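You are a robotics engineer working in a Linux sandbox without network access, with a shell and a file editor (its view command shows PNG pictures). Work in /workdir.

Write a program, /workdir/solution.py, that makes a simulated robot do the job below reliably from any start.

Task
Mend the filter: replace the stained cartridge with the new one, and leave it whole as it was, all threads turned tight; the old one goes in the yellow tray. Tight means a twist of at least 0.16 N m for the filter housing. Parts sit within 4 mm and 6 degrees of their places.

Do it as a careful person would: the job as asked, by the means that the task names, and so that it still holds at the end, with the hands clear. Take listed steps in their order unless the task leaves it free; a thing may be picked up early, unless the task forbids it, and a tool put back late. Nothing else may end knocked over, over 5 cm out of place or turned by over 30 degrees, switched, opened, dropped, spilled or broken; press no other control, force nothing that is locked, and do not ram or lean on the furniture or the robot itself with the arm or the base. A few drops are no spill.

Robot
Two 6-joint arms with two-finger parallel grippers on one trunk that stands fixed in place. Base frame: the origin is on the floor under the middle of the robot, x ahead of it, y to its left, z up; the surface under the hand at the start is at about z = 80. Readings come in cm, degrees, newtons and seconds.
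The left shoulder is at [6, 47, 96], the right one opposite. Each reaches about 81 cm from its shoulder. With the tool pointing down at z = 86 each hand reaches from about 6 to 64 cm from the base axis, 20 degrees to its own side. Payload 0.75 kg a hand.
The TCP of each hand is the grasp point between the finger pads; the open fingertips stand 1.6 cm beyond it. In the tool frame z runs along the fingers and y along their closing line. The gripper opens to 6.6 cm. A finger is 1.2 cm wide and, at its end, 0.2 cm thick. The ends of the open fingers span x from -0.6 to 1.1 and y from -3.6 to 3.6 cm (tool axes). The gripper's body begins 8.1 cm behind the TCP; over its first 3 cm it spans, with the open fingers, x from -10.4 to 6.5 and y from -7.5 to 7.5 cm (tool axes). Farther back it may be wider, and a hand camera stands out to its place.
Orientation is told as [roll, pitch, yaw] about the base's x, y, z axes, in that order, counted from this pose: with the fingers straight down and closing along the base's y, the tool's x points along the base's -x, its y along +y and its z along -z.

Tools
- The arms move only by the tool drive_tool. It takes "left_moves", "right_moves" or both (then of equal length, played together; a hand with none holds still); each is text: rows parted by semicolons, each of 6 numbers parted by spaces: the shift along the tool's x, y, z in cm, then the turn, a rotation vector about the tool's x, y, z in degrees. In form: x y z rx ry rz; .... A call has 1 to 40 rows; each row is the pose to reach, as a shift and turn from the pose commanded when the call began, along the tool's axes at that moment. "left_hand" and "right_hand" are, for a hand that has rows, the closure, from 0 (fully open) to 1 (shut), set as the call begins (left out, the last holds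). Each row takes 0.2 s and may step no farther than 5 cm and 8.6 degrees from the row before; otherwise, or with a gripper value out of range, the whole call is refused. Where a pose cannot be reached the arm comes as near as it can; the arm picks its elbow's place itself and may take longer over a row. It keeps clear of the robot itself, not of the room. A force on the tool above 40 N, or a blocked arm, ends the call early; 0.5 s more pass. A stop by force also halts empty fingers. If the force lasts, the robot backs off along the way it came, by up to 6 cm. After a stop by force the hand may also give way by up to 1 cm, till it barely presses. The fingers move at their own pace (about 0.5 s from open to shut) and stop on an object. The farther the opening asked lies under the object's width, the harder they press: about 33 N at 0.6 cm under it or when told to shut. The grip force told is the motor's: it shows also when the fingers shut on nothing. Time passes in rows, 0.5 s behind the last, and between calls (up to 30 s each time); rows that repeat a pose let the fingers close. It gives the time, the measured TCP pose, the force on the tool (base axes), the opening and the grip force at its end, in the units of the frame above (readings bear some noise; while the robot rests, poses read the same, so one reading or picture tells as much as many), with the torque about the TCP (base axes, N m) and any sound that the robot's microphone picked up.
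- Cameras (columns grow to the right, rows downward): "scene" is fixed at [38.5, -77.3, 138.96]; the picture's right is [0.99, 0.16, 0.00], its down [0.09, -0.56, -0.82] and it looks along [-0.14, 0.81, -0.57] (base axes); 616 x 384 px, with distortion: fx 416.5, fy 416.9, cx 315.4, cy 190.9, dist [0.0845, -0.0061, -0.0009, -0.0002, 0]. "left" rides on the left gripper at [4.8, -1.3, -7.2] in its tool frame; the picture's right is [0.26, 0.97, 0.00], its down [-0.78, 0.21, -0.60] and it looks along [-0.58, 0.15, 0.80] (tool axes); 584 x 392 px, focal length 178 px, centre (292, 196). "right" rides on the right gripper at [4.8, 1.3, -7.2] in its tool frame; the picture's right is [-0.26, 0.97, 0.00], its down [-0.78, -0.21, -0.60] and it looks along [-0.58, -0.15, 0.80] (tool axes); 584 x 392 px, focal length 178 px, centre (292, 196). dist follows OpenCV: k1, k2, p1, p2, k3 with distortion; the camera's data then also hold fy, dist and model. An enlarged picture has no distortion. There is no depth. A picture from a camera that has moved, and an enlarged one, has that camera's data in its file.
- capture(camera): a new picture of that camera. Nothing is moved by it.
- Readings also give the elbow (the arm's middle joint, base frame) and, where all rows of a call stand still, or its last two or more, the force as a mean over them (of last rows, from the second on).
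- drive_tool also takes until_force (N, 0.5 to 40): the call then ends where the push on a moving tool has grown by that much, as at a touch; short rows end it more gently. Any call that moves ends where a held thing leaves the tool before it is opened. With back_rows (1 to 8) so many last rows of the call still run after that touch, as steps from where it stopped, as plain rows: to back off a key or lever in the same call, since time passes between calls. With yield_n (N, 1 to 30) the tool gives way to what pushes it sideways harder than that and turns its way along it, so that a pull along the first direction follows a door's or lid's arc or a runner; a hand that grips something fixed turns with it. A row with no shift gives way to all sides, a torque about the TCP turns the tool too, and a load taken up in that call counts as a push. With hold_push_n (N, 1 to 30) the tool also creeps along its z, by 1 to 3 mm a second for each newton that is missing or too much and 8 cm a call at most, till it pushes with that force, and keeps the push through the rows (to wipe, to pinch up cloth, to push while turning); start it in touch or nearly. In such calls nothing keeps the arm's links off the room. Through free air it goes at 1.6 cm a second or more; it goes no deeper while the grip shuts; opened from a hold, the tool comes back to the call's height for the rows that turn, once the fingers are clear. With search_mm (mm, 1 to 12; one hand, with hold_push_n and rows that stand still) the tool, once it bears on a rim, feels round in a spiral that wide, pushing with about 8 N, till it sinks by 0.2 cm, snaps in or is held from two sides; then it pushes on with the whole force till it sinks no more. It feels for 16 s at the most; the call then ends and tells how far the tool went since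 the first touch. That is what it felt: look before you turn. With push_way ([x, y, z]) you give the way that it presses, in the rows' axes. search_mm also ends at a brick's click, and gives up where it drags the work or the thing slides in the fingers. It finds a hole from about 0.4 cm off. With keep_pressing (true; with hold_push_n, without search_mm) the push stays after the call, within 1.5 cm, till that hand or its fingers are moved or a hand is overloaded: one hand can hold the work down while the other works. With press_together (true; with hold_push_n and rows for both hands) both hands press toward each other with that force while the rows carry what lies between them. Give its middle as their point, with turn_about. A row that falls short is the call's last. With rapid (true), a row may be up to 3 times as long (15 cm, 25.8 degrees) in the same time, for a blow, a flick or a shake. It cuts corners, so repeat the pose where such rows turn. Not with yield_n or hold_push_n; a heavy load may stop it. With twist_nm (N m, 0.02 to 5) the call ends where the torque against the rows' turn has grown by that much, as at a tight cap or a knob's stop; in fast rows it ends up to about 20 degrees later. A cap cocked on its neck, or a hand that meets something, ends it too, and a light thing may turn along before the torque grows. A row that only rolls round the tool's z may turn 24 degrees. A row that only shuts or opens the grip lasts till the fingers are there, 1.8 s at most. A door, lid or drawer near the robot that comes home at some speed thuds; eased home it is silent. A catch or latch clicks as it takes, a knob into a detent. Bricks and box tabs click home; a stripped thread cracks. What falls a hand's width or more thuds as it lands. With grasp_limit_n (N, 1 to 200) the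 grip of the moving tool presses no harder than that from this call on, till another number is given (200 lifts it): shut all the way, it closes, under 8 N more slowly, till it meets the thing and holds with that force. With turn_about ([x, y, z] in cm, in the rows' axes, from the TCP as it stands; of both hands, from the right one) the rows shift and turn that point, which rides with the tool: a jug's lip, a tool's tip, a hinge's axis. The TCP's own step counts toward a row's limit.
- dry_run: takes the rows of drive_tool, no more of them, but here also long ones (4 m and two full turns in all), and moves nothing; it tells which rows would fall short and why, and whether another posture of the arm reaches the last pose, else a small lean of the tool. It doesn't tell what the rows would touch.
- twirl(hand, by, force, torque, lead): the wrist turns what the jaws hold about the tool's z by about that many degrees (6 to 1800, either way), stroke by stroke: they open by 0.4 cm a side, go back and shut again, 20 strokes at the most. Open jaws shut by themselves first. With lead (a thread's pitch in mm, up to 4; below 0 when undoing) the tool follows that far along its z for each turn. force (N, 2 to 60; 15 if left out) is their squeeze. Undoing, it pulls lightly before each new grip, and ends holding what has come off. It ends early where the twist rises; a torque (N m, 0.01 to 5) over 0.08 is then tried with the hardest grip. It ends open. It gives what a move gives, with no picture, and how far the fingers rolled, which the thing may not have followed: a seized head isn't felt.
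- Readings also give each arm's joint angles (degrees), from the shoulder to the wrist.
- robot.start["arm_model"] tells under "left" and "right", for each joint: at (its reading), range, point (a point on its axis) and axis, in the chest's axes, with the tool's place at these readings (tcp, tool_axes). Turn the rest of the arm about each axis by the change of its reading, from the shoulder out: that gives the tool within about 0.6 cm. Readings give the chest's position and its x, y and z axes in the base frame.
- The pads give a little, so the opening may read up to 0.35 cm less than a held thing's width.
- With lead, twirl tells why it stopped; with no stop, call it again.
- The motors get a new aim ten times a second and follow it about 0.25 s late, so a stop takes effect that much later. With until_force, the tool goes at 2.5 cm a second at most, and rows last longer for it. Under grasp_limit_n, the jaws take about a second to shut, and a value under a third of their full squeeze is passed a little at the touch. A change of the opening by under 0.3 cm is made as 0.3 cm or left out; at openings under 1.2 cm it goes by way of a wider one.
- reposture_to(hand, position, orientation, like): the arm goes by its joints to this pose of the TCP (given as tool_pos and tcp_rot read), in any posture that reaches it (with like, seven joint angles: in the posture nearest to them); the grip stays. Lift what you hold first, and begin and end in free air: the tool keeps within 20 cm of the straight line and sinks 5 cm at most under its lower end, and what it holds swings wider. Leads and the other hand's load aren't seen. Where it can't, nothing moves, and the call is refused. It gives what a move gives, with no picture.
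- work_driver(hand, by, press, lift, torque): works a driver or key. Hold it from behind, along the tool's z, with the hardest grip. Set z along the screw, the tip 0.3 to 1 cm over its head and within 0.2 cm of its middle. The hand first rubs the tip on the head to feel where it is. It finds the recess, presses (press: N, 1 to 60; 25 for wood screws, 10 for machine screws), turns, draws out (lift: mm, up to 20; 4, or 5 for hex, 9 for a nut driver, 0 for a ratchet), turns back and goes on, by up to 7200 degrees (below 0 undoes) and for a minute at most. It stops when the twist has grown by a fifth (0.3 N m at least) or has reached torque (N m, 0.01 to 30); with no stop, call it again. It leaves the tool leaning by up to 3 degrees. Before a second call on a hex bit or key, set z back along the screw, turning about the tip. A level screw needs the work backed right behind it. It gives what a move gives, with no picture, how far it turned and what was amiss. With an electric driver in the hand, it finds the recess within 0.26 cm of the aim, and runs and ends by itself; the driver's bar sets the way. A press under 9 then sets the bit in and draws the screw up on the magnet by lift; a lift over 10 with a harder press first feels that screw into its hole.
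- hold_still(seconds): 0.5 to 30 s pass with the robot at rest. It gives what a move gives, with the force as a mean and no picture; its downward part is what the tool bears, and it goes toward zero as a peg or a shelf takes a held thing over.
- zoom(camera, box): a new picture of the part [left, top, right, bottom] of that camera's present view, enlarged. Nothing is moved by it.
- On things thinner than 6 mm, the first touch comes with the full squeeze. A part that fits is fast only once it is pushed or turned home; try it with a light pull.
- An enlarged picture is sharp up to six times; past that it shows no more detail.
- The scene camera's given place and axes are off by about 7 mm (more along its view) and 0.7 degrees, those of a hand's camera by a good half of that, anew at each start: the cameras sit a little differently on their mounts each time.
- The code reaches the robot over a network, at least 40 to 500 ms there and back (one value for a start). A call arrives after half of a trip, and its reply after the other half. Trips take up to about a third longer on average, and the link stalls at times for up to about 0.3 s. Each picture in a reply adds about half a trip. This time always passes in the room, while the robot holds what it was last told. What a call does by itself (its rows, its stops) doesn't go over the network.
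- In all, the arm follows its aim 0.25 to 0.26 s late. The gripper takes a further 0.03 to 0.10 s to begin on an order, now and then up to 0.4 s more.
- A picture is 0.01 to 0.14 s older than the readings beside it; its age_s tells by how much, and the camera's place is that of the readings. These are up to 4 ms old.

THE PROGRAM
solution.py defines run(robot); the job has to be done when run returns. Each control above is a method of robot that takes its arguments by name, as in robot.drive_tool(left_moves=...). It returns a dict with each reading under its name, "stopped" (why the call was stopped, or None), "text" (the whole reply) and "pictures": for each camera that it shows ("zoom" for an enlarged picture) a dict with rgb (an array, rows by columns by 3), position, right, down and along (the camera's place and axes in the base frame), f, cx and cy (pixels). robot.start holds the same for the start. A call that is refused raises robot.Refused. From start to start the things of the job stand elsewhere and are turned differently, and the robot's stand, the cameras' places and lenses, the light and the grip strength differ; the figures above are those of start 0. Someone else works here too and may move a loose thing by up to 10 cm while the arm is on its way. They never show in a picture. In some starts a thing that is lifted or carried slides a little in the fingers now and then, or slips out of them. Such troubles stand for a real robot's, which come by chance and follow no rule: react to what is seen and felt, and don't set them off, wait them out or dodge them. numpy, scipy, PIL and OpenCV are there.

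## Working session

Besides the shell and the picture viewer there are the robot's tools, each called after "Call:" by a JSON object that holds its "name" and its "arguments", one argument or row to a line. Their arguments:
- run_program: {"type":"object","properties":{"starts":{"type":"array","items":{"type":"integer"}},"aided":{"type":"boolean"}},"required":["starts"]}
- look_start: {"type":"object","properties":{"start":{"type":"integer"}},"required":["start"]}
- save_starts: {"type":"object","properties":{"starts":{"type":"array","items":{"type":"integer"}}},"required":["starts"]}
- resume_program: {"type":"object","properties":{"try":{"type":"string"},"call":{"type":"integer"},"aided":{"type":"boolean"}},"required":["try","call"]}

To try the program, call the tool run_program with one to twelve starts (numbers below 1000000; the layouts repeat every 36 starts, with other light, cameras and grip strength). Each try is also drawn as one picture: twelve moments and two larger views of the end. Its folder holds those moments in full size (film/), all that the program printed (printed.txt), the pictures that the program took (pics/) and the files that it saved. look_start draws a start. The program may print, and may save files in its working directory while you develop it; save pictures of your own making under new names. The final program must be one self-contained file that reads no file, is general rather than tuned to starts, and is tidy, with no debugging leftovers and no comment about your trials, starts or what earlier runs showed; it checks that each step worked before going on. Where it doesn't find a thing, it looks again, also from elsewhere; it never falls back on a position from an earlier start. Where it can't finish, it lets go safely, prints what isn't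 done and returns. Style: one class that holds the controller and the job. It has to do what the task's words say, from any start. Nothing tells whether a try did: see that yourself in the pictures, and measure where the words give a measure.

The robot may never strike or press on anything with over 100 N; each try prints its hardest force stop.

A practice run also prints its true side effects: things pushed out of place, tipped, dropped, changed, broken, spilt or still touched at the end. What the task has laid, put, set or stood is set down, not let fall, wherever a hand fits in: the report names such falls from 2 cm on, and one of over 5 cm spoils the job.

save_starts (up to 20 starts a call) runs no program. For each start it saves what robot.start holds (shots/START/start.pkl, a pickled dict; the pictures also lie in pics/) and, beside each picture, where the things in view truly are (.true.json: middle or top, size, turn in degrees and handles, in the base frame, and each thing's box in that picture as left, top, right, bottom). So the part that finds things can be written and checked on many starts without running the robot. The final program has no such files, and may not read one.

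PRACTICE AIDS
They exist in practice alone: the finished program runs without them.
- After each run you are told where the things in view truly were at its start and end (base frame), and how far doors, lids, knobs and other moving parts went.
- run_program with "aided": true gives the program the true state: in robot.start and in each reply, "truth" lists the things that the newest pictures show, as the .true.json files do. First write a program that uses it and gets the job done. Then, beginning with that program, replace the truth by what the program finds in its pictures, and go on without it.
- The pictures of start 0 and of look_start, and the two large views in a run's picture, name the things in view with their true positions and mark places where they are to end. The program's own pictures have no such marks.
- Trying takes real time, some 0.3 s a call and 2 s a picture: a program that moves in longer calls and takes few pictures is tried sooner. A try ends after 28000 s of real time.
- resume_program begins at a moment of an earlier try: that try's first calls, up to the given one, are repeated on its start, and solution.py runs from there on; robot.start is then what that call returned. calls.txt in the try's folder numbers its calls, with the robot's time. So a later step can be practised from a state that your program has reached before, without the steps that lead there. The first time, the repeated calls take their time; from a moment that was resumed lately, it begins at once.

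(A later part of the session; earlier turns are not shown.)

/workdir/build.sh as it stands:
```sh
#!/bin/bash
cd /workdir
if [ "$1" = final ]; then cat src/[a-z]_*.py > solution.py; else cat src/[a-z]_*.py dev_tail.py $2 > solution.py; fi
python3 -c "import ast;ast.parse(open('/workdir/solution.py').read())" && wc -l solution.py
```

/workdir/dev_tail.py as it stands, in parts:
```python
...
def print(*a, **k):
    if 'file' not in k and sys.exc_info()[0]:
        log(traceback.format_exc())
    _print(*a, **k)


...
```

Call:
{"name": "run_program", "arguments": {
  "starts": [21],
  "aided": true
}}

```text
start 21: the program ran to its end; ended at 1084 s after 651 calls; force stops 0; side effects: guest bowl was pushed out of place; picture: runs/049_start21/film.png
truly, at the start (base frame, cm): cartridge middle [47.3, 16.6, 84.6], turned 162.0 degrees; filter housing middle [41.5, 5.0, 90.0], turned -90.0 degrees; stained cartridge middle [41.5, 5.0, 88.8], turned -90.0 degrees; scrap top [40.0, -17.5, 80.4], turned -88.0 degrees; yellow tray middle [40.0, -17.5, 81.1], turned -88.0 degrees; water filter base middle [41.5, 1.2, 87.0], turned -90.0 degrees; dial middle [60.0, 14.0, 84.8], turned to 0.0 degrees (shut 0.0, open 355.0); ginger root middle [58.5, 22.0, 81.1], turned -10.0 degrees; kitchen timer middle [60.0, 14.0, 81.7], turned -100.0 degrees; small rice bowl middle [48.2, 44.0, 82.8], turned -100.0 degrees; small sauce bowl middle [59.5, 3.0, 82.5], turned -120.0 degrees; pepper mill's head middle [70.0, 10.0, 94.7], turned to 0.0 degrees (shut 0.0, open 360.0); mug middle [59.0, -26.0, 84.7], turned -120.0 degrees; rice cooker heat dial middle [64.3, -8.8, 85.2], turned to 210.0 degrees (shut 210.0, open 0.0); induction plate heat dial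 middle [61.4, 39.0, 83.7], turned to 210.0 degrees (shut 210.0, open 0.0)
truly, at the end (base frame, cm): cartridge middle [41.6, 5.0, 88.8], turned 53.0 degrees; filter housing middle [41.5, 5.0, 90.0], turned 78.0 degrees; stained cartridge middle [41.4, -19.2, 82.5], turned 24.0 degrees; scrap top [40.1, -18.0, 80.4], turned -89.0 degrees; yellow tray middle [40.1, -18.0, 81.1], turned -89.0 degrees; water filter base middle [41.5, 1.2, 87.0], turned -90.0 degrees; mug middle [59.0, -26.0, 84.7], turned -120.0 degrees; dial middle [60.0, 14.0, 84.8], turned to 0.0 degrees (shut 0.0, open 355.0); ginger root middle [58.5, 22.0, 81.1], turned -10.0 degrees; rice cooker heat dial middle [64.3, -8.8, 85.2], turned to 210.0 degrees (shut 210.0, open 0.0); small sauce bowl middle [59.5, 3.0, 82.5], turned -120.0 degrees; kitchen timer middle [60.0, 14.0, 81.7], turned -100.0 degrees; small rice bowl middle [52.2, 46.6, 82.8], turned 174.0 degrees; striped tea towel middle [41.1, -44.7, 80.1], its own corners [[29.8, -31.2, 80.1], [29.4, -57.0, 80.1], [51.6, -57.7, 80.3], [52.1, -32.0, 80.1]], 100% lying open; induction plate heat dial middle [61.4, 39.0, 83.7], turned to 210.0 degrees (shut 210.0, open 0.0); pepper mill's head middle [70.0, 10.0, 94.7], turned to 0.0 degrees (shut 0.0, open 360.0)
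truly, parts that move: dial turns from 0 (shut) to 355 (open) degrees: 0 at the start, 0 to 0 on the way, 0 at the end; pepper mill's head turns from 0 (shut) to 360 (open) degrees: 0 at the start, 0 to 0 on the way, 0 at the end; rice cooker heat dial turns from 210 (shut) to 0 (open) degrees: 210 at the start, 210 to 210 on the way, 210 at the end; induction plate heat dial turns from 210 (shut) to 0 (open) degrees: 210 at the start, 210 to 210 on the way, 210 at the end; kettle switch turns from 0 (shut) to 14 (open) degrees: 0 at the start, 0 to 0 on the way, 0 at the end; kettle lid turns from 0 (shut) to 82 (open) degrees: -0 at the start, -0 to -0 on the way, -0 at the end; right pan cupboard door turns from 0 (shut) to 108 (open) degrees: 0 at the start, 0 to 0 on the way, 0 at the end
The housing lies on its side; picking it up.
The housing lies on its side; picking it up.
The stained cartridge lies on its side; picking it up.
The new cartridge lies on its side; picking it up.
The new cartridge lies on its side; picking it up.
The new cartridge lies on its side; picking it up.
The housing is down on its seat, tightened with about 0.48 N m.
The filter is mended.
```

View /workdir/runs/049_start21/film.png

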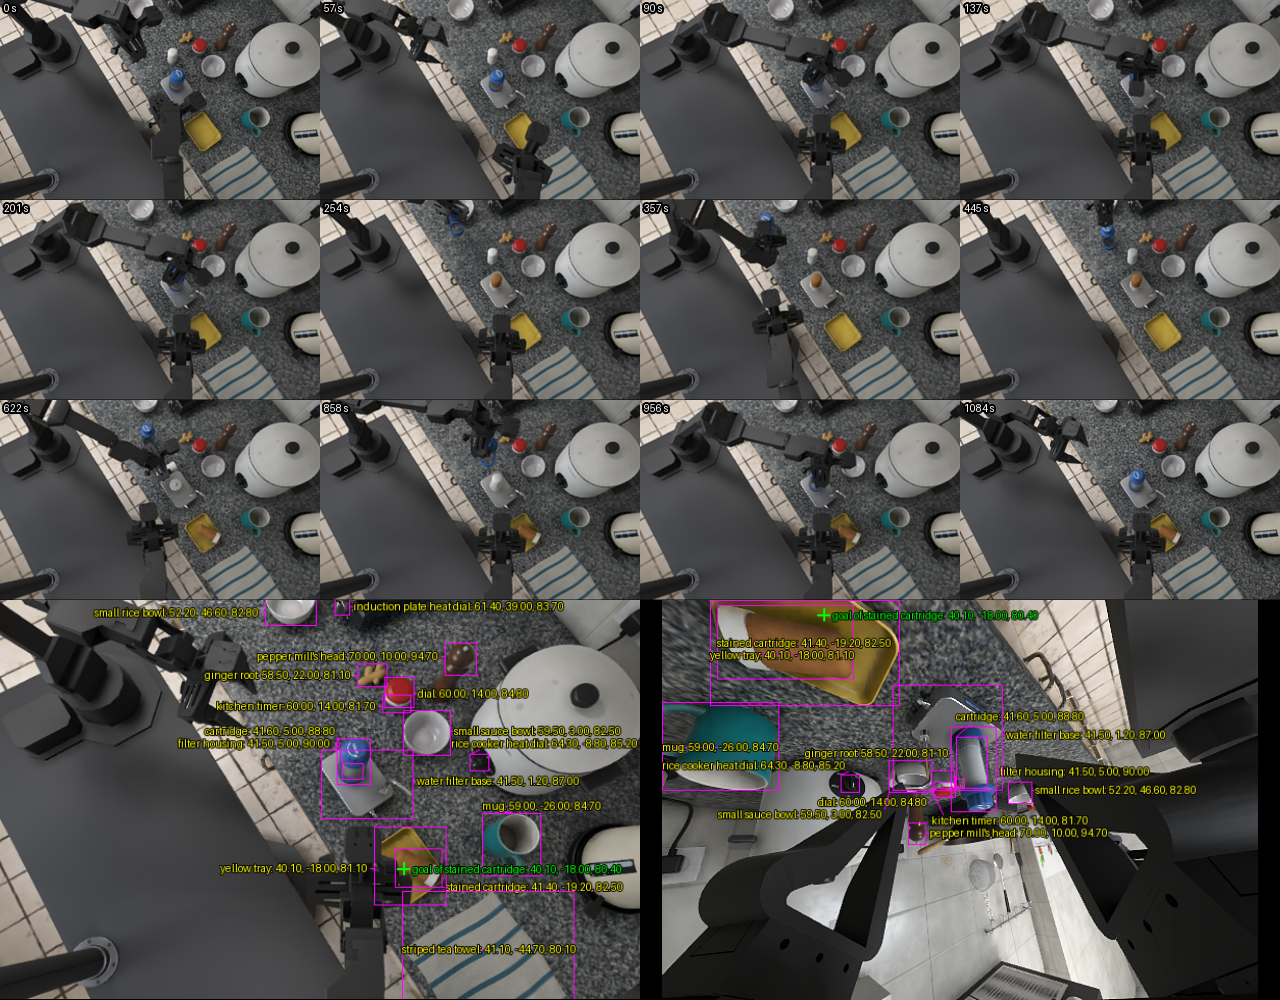

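```bash
cd /workdir && grep -E "==|!!" runs/049_start21/log.txt | cut -c1-190
```

```text
== scale 1.0172
== plate yaw 0.1 scene [ 0.17  0.7  -1.07]
[40 t75] == knob left (0, 80)
[109 t214] == choose housing left 15 [43. 29. 80.]
[109 t214] == choose housing left 15 [41. 36. 80.]
[144 t263] == toppled housing [41.96 37.47 83.1 ] [ 0.95 -0.31 -0.02] T [48.4, 35.2] z78.8 yaw72.0 tilt91
[144 t263] == rescue housing left 1 -1 [38.   29.   83.76] [ 0. -0.]
[151 t279] == roll_clear housing False [41.91 37.42 83.14] T [48.4, 35.2] z78.8 yaw72.0 tilt91
[180 t321] == rescue housing left 1 -23 [37.7  36.42 87.96] [63. 68.]
[188 t333] == roll_clear housing False [30.33 28.38 83.12] T [37.2, 28.6] z78.9 yaw92.0 tilt91
[211 t369] == choose housing left 0 [43. 29. 80.]
[258 t432] == choose stained cartridge right 45 [ 40.33 -17.36  80.4 ]
[258 t432] == choose stained cartridge right 50 [ 44. -27.  80.]
[294 t493] == toppled stained cartridge [ 47.56 -30.8   82.28] [ 0.99  0.11 -0.04] T [50.6, -30.7] z79.2 yaw-86.0 tilt91
[294 t493] == rescue stained cartridge right 1 -2 [ 40.33 -17.36  83.15] [117.  -0.]
[301 t510] == roll_clear stained cartridge False [ 47.84 -30.79  82.33] T [50.6, -30.7] z79.2 yaw-86.0 tilt91
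[321 t545] == choose new cartridge left 10 [41.7   5.07 84.2 ]
[321 t545] == choose new cartridge left 10 [48. 14. 80.]
[355 t604] == toppled new cartridge [46.63 12.96 82.13] [-1.    0.06 -0.01] T [41.9, 13.2] z79.0 yaw83.0 tilt91
[355 t604] == rescue new cartridge left -1 25 [37.74 20.85 82.81] [30. 25.]
[372 t632] == roll_clear new cartridge True [46.87 16.66 82.16] T [42.2, 16.8] z79.1 yaw-92.0 tilt91
[372 t632] == rescue new cartridge left -1 25 [37.74 20.85 82.81] [30. 25.]
[376 t644] == roll_clear new cartridge False [46.9  16.71 82.15] T [42.2, 16.8] z79.1 yaw-92.0 tilt91
[396 t676] == rescue new cartridge left -1 46 [37.63 20.68 85.55] [-139.  -45.]
[404 t689] == roll_clear new cartridge False [42.44 23.67 82.15] T [38.3, 21.4] z79.3 yaw-60.0 tilt91
[429 t732] == choose new cartridge left 25 [41.7   5.07 84.2 ]
[492 t820] == choose housing left 15 [41.69  5.02 83.6 ]
[559 t907] == knob left (0, 80)
```

```bash
cd /workdir && ls runs/049_start21/pics | grep -v json | head -150 | tr '\n' ' '; echo; cat sheet.py; ls runs/049_start21/pics/*.true.json 2>/dev/null | wc -l
```

```text
000_left.png 000_right.png 000_scene.png 006_zoom.png 007_left.png 008_right.png 015_left.png 016_right.png 020_left.png 021_right.png 025_left.png 026_right.png 029_left.png 031_right.png 032_zoom.png 033_zoom.png 034_zoom.png 035_zoom.png 036_zoom.png 037_zoom.png 040_zoom.png 041_left.png 042_zoom.png 051_zoom.png 052_left.png 053_zoom.png 066_zoom.png 067_left.png 068_zoom.png 083_zoom.png 084_left.png 085_zoom.png 098_zoom.png 099_left.png 100_zoom.png 111_zoom.png 112_left.png 113_zoom.png 124_zoom.png 125_left.png 126_zoom.png 127_zoom.png 128_zoom.png 129_zoom.png 130_zoom.png 131_zoom.png 132_zoom.png 134_zoom.png 135_left.png 136_zoom.png 152_zoom.png 153_left.png 154_zoom.png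 164_zoom.png 165_left.png 166_zoom.png 167_zoom.png 168_zoom.png 169_left.png 170_right.png 175_zoom.png 176_left.png 177_right.png 178_zoom.png 207_zoom.png 208_left.png 209_zoom.png 215_zoom.png 216_left.png 217_right.png 218_zoom.png 228_zoom.png 229_left.png 230_zoom.png 241_zoom.png 242_left.png 243_zoom.png 250_zoom.png 251_left.png 252_right.png 253_zoom.png 266_zoom.png 267_left.png 268_zoom.png 272_zoom.png 273_left.png 274_zoom.png 277_zoom.png 278_left.png 279_zoom.png 291_zoom.png 292_left.png 293_zoom.png 302_zoom.png 303_left.png 304_zoom.png 305_right.png 316_zoom.png 317_zoom.png 318_right.png 326_zoom.png 327_zoom.png 328_right.png 329_zoom.png 331_left.png 332_right.png 336_zoom.png 337_left.png 338_zoom.png 339_right.png 358_zoom.png 359_zoom.png 360_right.png 367_zoom.png 368_left.png 369_zoom.png 370_right.png 371_zoom.png 379_zoom.png 380_left.png 381_zoom.png 390_zoom.png 391_left.png 392_zoom.png 393_zoom.png 394_zoom.png 395_left.png 396_right.png 400_zoom.png 401_left.png 402_right.png 404_zoom.png 408_zoom.png 409_left.png 410_zoom.png 411_zoom.png 412_zoom.png 413_left.png 414_right.png 416_zoom.png 417_left.png 418_zoom.png 437_zoom.png 438_left.png 439_zoom.png 444_zoom.png 445_left.png 446_right.png 447_zoom.png 458_zoom.png 
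import cv2,glob,sys,numpy as np,os
# usage: sheet.py out cols scale files...
out,cols,sc=sys.argv[1],int(sys.argv[2]),float(sys.argv[3]); ims=[]
for f in sys.argv[4:]:
    a=cv2.imread(f); c=np.zeros((392,616,3),np.uint8)
    if a.shape[0]>392 or a.shape[1]>616:
        k=min(392/a.shape[0],616/a.shape[1]); a=cv2.resize(a,None,fx=k,fy=k,interpolation=cv2.INTER_AREA)
    c[:a.shape[0],:a.shape[1]]=a[:392,:616]
    c=cv2.resize(c,None,fx=sc,fy=sc,interpolation=cv2.INTER_AREA)
    cv2.putText(c,os.path.basename(f)[:-4],(3,14),0,0.5,(0,255,255),1); ims.append(c)
while len(ims)%cols: ims.append(ims[0]*0)
cv2.imwrite(out,np.vstack([np.hstack(ims[i:i+cols]) for i in range(0,len(ims),cols)]))
0
```

```bash
cd /workdir && grep -n "T \[" runs/049_start21/log.txt | grep -E "housing" | sed -n 8,30p | cut -c1-150; P=runs/049_start21/pics; python3 sheet.py /tmp/a.png 3 0.7 $P/135_left.png $P/169_left.png $P/176_left.png $P/208_left.png $P/216_left.png $P/251_left.png; python3 - <<'E'
import cv2
a=cv2.imread('/tmp/a.png');print(a.shape)
E
```

```text
51:[92 t191] m10 housing OK [41.7   5.07 83.52] ax [ 0. -0.] [0.4  0.89 0.82] T [41.5, 5.0] z83.6 yaw-169.0 tilt0
57:[103 t214] m11 housing OK [41.68  5.08 83.57] ax [0. 0.] [0.36 0.97 0.76] T [41.5, 5.0] z83.6 yaw-11.0 tilt0
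64:[113 t219] m14 housing OK [41.67  5.1  83.63] ax [0. 0.] [0.71 0.9  0.79] T [41.5, 5.0] z83.6 yaw-11.0 tilt0
70:[129 t242] m15 housing OK [41.97  4.76 96.41] ax [-1.34  1.65] [0.92 0.91 0.75] T [41.6, 4.9] z96.4 yaw-10.0 tilt2
77:[141 t263] m16 housing NONE [40.87 37.66 80.11] ax [ 0. -0.] [0.09 0.08 0.  ] T [48.4, 35.2] z78.8 yaw72.0 tilt91
80:[144 t263] m17 housing OK [41.96 37.47 83.1 ] ax [ 54.39 -17.98] [0.92 0.79 0.75] T [48.4, 35.2] z78.8 yaw72.0 tilt91
81:[144 t263] == toppled housing [41.96 37.47 83.1 ] [ 0.95 -0.31 -0.02] T [48.4, 35.2] z78.8 yaw72.0 tilt91
88:[151 t279] m18 housing OK [41.91 37.42 83.14] ax [ 54.15 -18.7 ] [0.87 0.86 0.92] T [48.4, 35.2] z78.8 yaw72.0 tilt91
89:[151 t279] == roll_clear housing False [41.91 37.42 83.14] T [48.4, 35.2] z78.8 yaw72.0 tilt91
103:[180 t321] m19 housing OK [30.29 28.38 83.15] ax [57.28  1.39] [0.88 0.83 0.95] T [37.2, 28.6] z78.9 yaw92.0 tilt91
111:[188 t333] m20 housing OK [30.33 28.38 83.12] ax [57.28  1.39] [0.96 0.94 0.96] T [37.2, 28.6] z78.9 yaw92.0 tilt91
112:[188 t333] == roll_clear housing False [30.33 28.38 83.12] T [37.2, 28.6] z78.9 yaw92.0 tilt91
119:[199 t353] m21 housing OK [37.94 36.8  82.9 ] ax [0.65 0.95] [0.43 0.85 0.42] T [37.9, 37.1] z82.9 yaw125.0 tilt1
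129:[211 t369] m22 housing OK [37.97 36.87 79.79] ax [-0.  0.] [0.18 1.   0.94] T [37.9, 37.1] z80.0 yaw125.0 tilt0
137:[220 t382] m23 housing OK [38.01 36.95 79.98] ax [-0.  0.] [0.95 0.96 0.99] T [37.9, 37.1] z80.0 yaw125.0 tilt0
143:[234 t401] m24 housing OK [38.02 37.13 83.59] ax [ 0.11 -0.12] [0.8 0.9 1. ] T [37.9, 37.2] z83.7 yaw125.0 tilt0
147:[240 t410] m25 housing OK [43.04 28.98 83.48] ax [-0.01 -0.19] [0.68 0.9  0.98] T [42.9, 29.0] z83.6 yaw101.0 tilt0
150:[245 t414] m26 housing OK [42.97 29.01 81.23] ax [0.1  0.09] [0.66 0.9  0.98] T [42.9, 29.1] z81.3 yaw102.0 tilt0
161:[258 t432] m27 housing OK [43.02 29.02 79.98] ax [-0.  0.] [0.86 0.95 1.  ] T [42.9, 29.1] z80.0 yaw101.0 tilt0
352:[498 t828] m54 housing OK [43.02 29.   79.94] ax [-0.  0.] [0.89 0.9  0.94] T [42.9, 29.1] z80.0 yaw101.0 tilt0
358:[511 t846] m55 housing OK [43.01 29.01 83.69] ax [0.19 0.02] [0.93 0.92 0.88] T [42.9, 29.1] z83.8 yaw101.0 tilt0
361:[517 t855] m56 housing OK [41.9  12.16 96.4 ] ax [ 0.54 -0.2 ] [0.78 0.93 0.76] T [41.8, 12.1] z96.6 yaw85.0 tilt0
366:[524 t864] m57 housing OK [41.63  5.09 96.29] ax [ 0.22 -0.18] [0.82 0.9  0.68] T [41.4, 5.0] z96.5 yaw78.0 tilt0
(548, 1293, 3)
```

View /tmp/a.png

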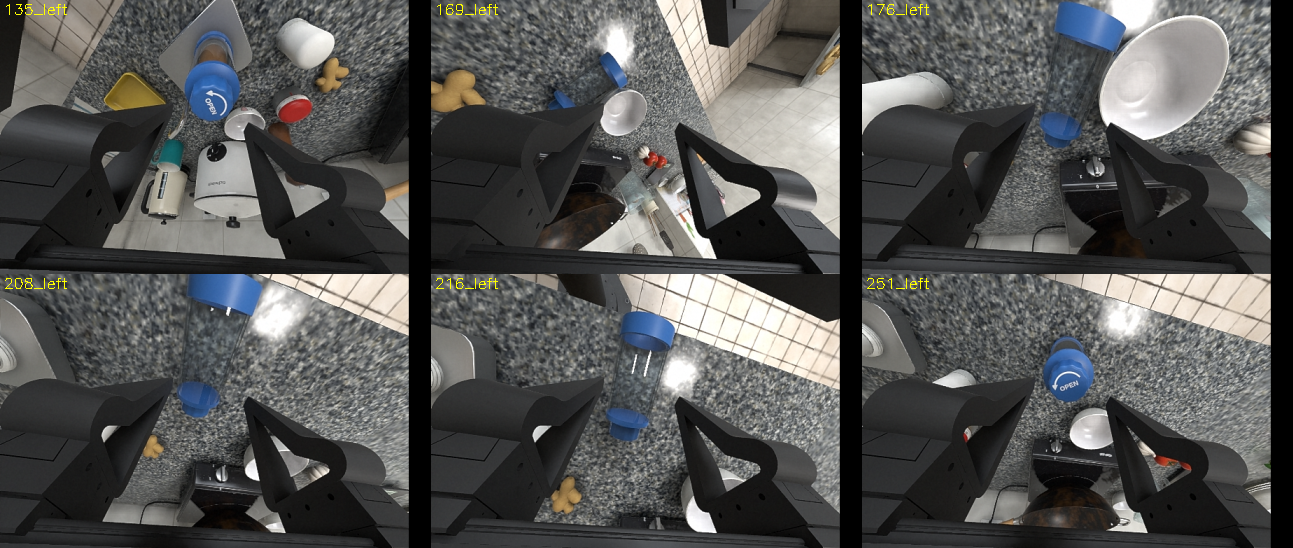

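```bash
cd /workdir && ./build.sh dev x_moved.py
```

```text
1728 solution.py
```

Call:
{"name": "run_program", "arguments": {
  "starts": [17,9],
  "aided": true
}}

```text
start 17: the program ran to its end; ended at 931 s after 536 calls; force stops 0; side effects: none; picture: runs/050_start17/film.png
truly, at the start (base frame, cm): cartridge middle [43.9, 8.5, 84.6], turned 154.0 degrees; filter housing middle [36.5, -5.0, 90.0], turned -90.0 degrees; stained cartridge middle [36.5, -5.0, 88.8], turned -90.0 degrees; scrap top [35.0, -27.5, 80.4], turned -88.0 degrees; yellow tray middle [35.0, -27.5, 81.1], turned -88.0 degrees; water filter base middle [36.5, -8.8, 87.0], turned -90.0 degrees; mug middle [54.0, -36.0, 84.7], turned -120.0 degrees; rice cooker heat dial middle [59.3, -18.8, 85.2], turned to 210.0 degrees (shut 210.0, open 0.0); dial middle [55.0, 4.0, 84.8], turned to 0.0 degrees (shut 0.0, open 355.0); ginger root middle [53.5, 12.0, 81.1], turned -10.0 degrees; kitchen timer middle [55.0, 4.0, 81.7], turned -100.0 degrees; small sauce bowl middle [54.5, -7.0, 82.5], turned -120.0 degrees; small rice bowl middle [43.2, 34.0, 82.8], turned -100.0 degrees; rice cooker lid middle [72.3, -20.1, 101.5], turned -96.0 degrees; pepper mill's head middle [65.0, 0.0, 94.7], turned to 0.0 degrees (shut 0.0, open 360.0); striped tea towel middle [36.1, -54.7, 80.1], its own corners [[24.8, -41.2, 80.1], [24.4, -67.0, 80.1], [46.6, -67.7, 80.3], [47.1, -41.9, 80.1]], 100% lying open
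truly, at the end (base frame, cm): cartridge middle [36.5, -5.0, 88.8], turned 52.0 degrees; filter housing middle [36.5, -5.0, 90.0], turned -24.0 degrees; stained cartridge middle [35.2, -27.3, 85.0], turned -113.0 degrees; scrap top [35.0, -27.5, 80.4], turned -88.0 degrees; yellow tray middle [35.0, -27.5, 81.1], turned -88.0 degrees; water filter base middle [36.5, -8.8, 87.0], turned -90.0 degrees; small rice bowl middle [43.2, 34.0, 82.8], turned -100.0 degrees; dial middle [55.0, 4.0, 84.8], turned to 0.0 degrees (shut 0.0, open 355.0); ginger root middle [53.5, 12.0, 81.1], turned -10.0 degrees; kitchen timer middle [55.0, 4.0, 81.7], turned -100.0 degrees; mug middle [54.0, -36.0, 84.7], turned -120.0 degrees; rice cooker heat dial middle [59.3, -18.8, 85.2], turned to 210.0 degrees (shut 210.0, open 0.0); small sauce bowl middle [54.5, -7.0, 82.5], turned -120.0 degrees; induction plate heat dial middle [56.4, 29.0, 83.7], turned to 210.0 degrees (shut 210.0, open 0.0); striped tea towel middle [36.1, -54.7, 80.1], its own corners [[24.8, -41.2, 80.1], [24.4, -67.0, 80.1], [46.6, -67.7, 80.3], [47.1, -41.9, 80.1]], 100% lying open; pepper mill's head middle [65.0, 0.0, 94.7], turned to 0.0 degrees (shut 0.0, open 360.0)
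truly, parts that move: rice cooker heat dial turns from 210 (shut) to 0 (open) degrees: 210 at the start, 210 to 210 on the way, 210 at the end; dial turns from 0 (shut) to 355 (open) degrees: 0 at the start, 0 to 0 on the way, 0 at the end; pepper mill's head turns from 0 (shut) to 360 (open) degrees: 0 at the start, 0 to 0 on the way, 0 at the end; induction plate heat dial turns from 210 (shut) to 0 (open) degrees: 210 at the start, 210 to 210 on the way, 210 at the end; kettle switch turns from 0 (shut) to 14 (open) degrees: 0 at the start, 0 to 0 on the way, 0 at the end; kettle lid turns from 0 (shut) to 82 (open) degrees: -0 at the start, -0 to -0 on the way, -0 at the end
The housing has slid in the fingers.
Trying again: stopped in row 10 (left hand): the held thing left the tool; the commanded pose is now the measured one.
The housing is down on its seat, tightened with about 0.55 N m.
The filter is mended.

start 9: the program ran to its end; ended at 979 s after 548 calls; force stops 0; side effects: none; picture: runs/050_start9/film.png
truly, at the start (base frame, cm): cartridge middle [48.9, 21.2, 84.6], turned -113.0 degrees; filter housing middle [46.5, 10.0, 90.0], turned -90.0 degrees; stained cartridge middle [46.5, 10.0, 88.8], turned -90.0 degrees; scrap top [45.0, -12.5, 80.4], turned -88.0 degrees; water filter base middle [46.5, 6.2, 87.0], turned -90.0 degrees; yellow tray middle [45.0, -12.5, 81.1], turned -88.0 degrees; dial middle [65.0, 19.0, 84.8], turned to 0.0 degrees (shut 0.0, open 355.0); ginger root middle [63.5, 27.0, 81.1], turned -10.0 degrees; kitchen timer middle [65.0, 19.0, 81.7], turned -100.0 degrees; small rice bowl middle [53.2, 49.0, 82.8], turned -100.0 degrees; small sauce bowl middle [64.5, 8.0, 82.5], turned -120.0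 degrees; pepper mill's head middle [75.0, 15.0, 94.7], turned to 0.0 degrees (shut 0.0, open 360.0)
truly, at the end (base frame, cm): cartridge middle [46.6, 10.0, 88.8], turned -155.0 degrees; filter housing middle [46.5, 10.0, 90.0], turned -21.0 degrees; stained cartridge middle [45.1, -12.3, 85.0], turned -149.0 degrees; scrap top [45.0, -12.5, 80.4], turned -88.0 degrees; yellow tray middle [45.0, -12.5, 81.1], turned -88.0 degrees; water filter base middle [46.5, 6.2, 87.0], turned -90.0 degrees; mug middle [64.0, -21.0, 84.7], turned -120.0 degrees; dial middle [65.0, 19.0, 84.8], turned to 0.0 degrees (shut 0.0, open 355.0); rice cooker heat dial middle [69.3, -3.8, 85.2], turned to 210.0 degrees (shut 210.0, open 0.0); small sauce bowl middle [64.5, 8.0, 82.5], turned -120.0 degrees; small rice bowl middle [53.2, 49.0, 82.8], turned -100.0 degrees; ginger root middle [63.5, 27.0, 81.1], turned -10.0 degrees; kitchen timer middle [65.0, 19.0, 81.7], turned -100.0 degrees; striped tea towel middle [46.1, -39.7, 80.1], its own corners [[34.8, -26.3, 80.1], [34.4, -52.0, 80.1], [56.6, -52.7, 80.3], [57.1, -27.0, 80.1]], 100% lying open; induction plate heat dial middle [66.4, 44.0, 83.7], turned to 210.0 degrees (shut 210.0, open 0.0)
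truly, parts that move: dial turns from 0 (shut) to 355 (open) degrees: 0 at the start, 0 to 0 on the way, 0 at the end; pepper mill's head turns from 0 (shut) to 360 (open) degrees: 0 at the start, 0 to 0 on the way, 0 at the end; induction plate heat dial turns from 210 (shut) to 0 (open) degrees: 210 at the start, 210 to 210 on the way, 210 at the end; kettle switch turns from 0 (shut) to 14 (open) degrees: 0 at the start, 0 to 0 on the way, 0 at the end; rice cooker heat dial turns from 210 (shut) to 0 (open) degrees: 210 at the start, 210 to 210 on the way, 210 at the end
The housing has slid in the fingers.
Trying again: the housing needs a better grip.
The housing is down on its seat, tightened with about 0.54 N m.
The filter is mended.
```

```bash
cd /workdir; n=$(grep -n "STOP" runs/050_start17/log.txt | head -1 | cut -d: -f1); sed -n "$((n-8)),$((n+32))p" runs/050_start17/log.txt | grep -vE "^  File|^    [a-z]+ |\^\^|^    self" | cut -c1-170
```

```text
[265 t470]   go l [43.4   8.57 91.59] [-46.  25.] n 3 err [-0.06  0.01 -0.08] 0.23 F [-1.4, 1.4, 0.4]
[266 t473]   go l [43.4   8.57 85.98] [-46.  25.] n 1 err [ 0.01 -0.02 -0.09] 0.50 F [0.2, -0.1, -0.3]
[267 t475]   jaws 1.0 4.01 21.6 moved [-0.01  0.04  0.01] F [-0.1, 0.5, 0.0] T [-0.07, -0.07, 0.01]
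[269 t478]     dr l [43.39  8.6  86.9 ] err [-0.08  0.03 -0.85] [ 0.57  0.56 -0.08] F [2.5, -2.7, -2.4] T [0.08, 0.05, -0.01] w 4.01 tw 0.02
[272 t480]   fix l [-0.01 -0.03 -0.  ] [ 0.07  0.02 -0.05] sp 0.02
[273 t480] m39 new cartridge OK [43.46  8.44 81.4 ] ax [ 1.04 -0.88] [0.75 0.99 0.8 ] T [43.8, 8.5] z81.4 yaw154.0 tilt1
== fake base [-2.44  3.26  0.  ]
[274 t483]   go l [43.33  8.53 88.08] [-46.  24.] n 1 err [-0.05  0.08 -0.57] 0.60 F [1.3, -1.4, -2.7]
  !! STOP 275 stopped in row 10 (left hand): the held thing left the tool; the commanded pose is now the measured one
Traceback (most recent call last):
InterruptedError: stopped in row 10 (left hand): the held thing left the tool; the commanded pose is now the measured one

[276 t488]   jaws 0.0 6.6 0.0 moved [0.22 0.07 0.22] F [-0.5, 0.4, 0.4] T [-0.06, -0.01, -0.03]
[278 t492]   go l [ 40.88   5.75 101.  ] [-50.  25.] n 2 err [ 0.02 -0.09  1.01] 1.37 F [1.3, -0.8, 0.2]
[280 t492]   fix l [ 0.01  0.02 -0.  ] [-0.04 -0.02 -0.06] sp 0.02
[282 t492] m40 new cartridge NONE [42.88  8.97 79.32] ax [-0.  0.] [0.03 0.27 0.3 ] T [41.3, 5.4] z80.0 yaw133.0 tilt0
```

```bash
cd /workdir && ./build.sh final && awk 'length>120' solution.py | wc -l && grep -nE "truth|pickle|open\(|log\(|imwrite|TODO|dev" solution.py | head; python3 -m pyflakes solution.py 2>&1 | head; grep -n "#" solution.py | grep -v "# ---" | cut -c1-170; cp solution.py old/solution_051.py; rm -rf old/src_051; cp -r src old/src_051
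```

```text
1546 solution.py
0
188:    light = np.log(cv2.cvtColor(view.rgb, cv2.COLOR_RGB2GRAY).astype(np.float32) + 12)
370:            value = np.log((np.clip(3 * least - 1.3 * most, 0, least) + 25) / 95) / 0.7
python3.13: No module named pyflakes
11:# Lengths are in cm and angles in degrees. A pose is a pair (position, rotation matrix).
20:# A lying part is taken at a share of its length, with a grip (side, lean); the first four can stand it up.
24:# The filter: its heights, its thread, and its base as upright posts (x, y, radius, top) in the plate's frame.
32:TIGHT = 0.44  # N m as read from the motors, whose friction is in it
37:# Moving about: the room kept round a hand with a load and under it, and the heights that clear things.
44:# The joints that move, a first guess of how far each trails its aim going down and going up, and its doubt.
51:# A part counts as found where the shares of its outline that two views show add up to PROOF. Where it was last seen
52:# less will do, but not for the boss: the plate's round corners look much like it.
57:# The chart is a top view of the counter's grain; its rows run along x, its columns along y.
```

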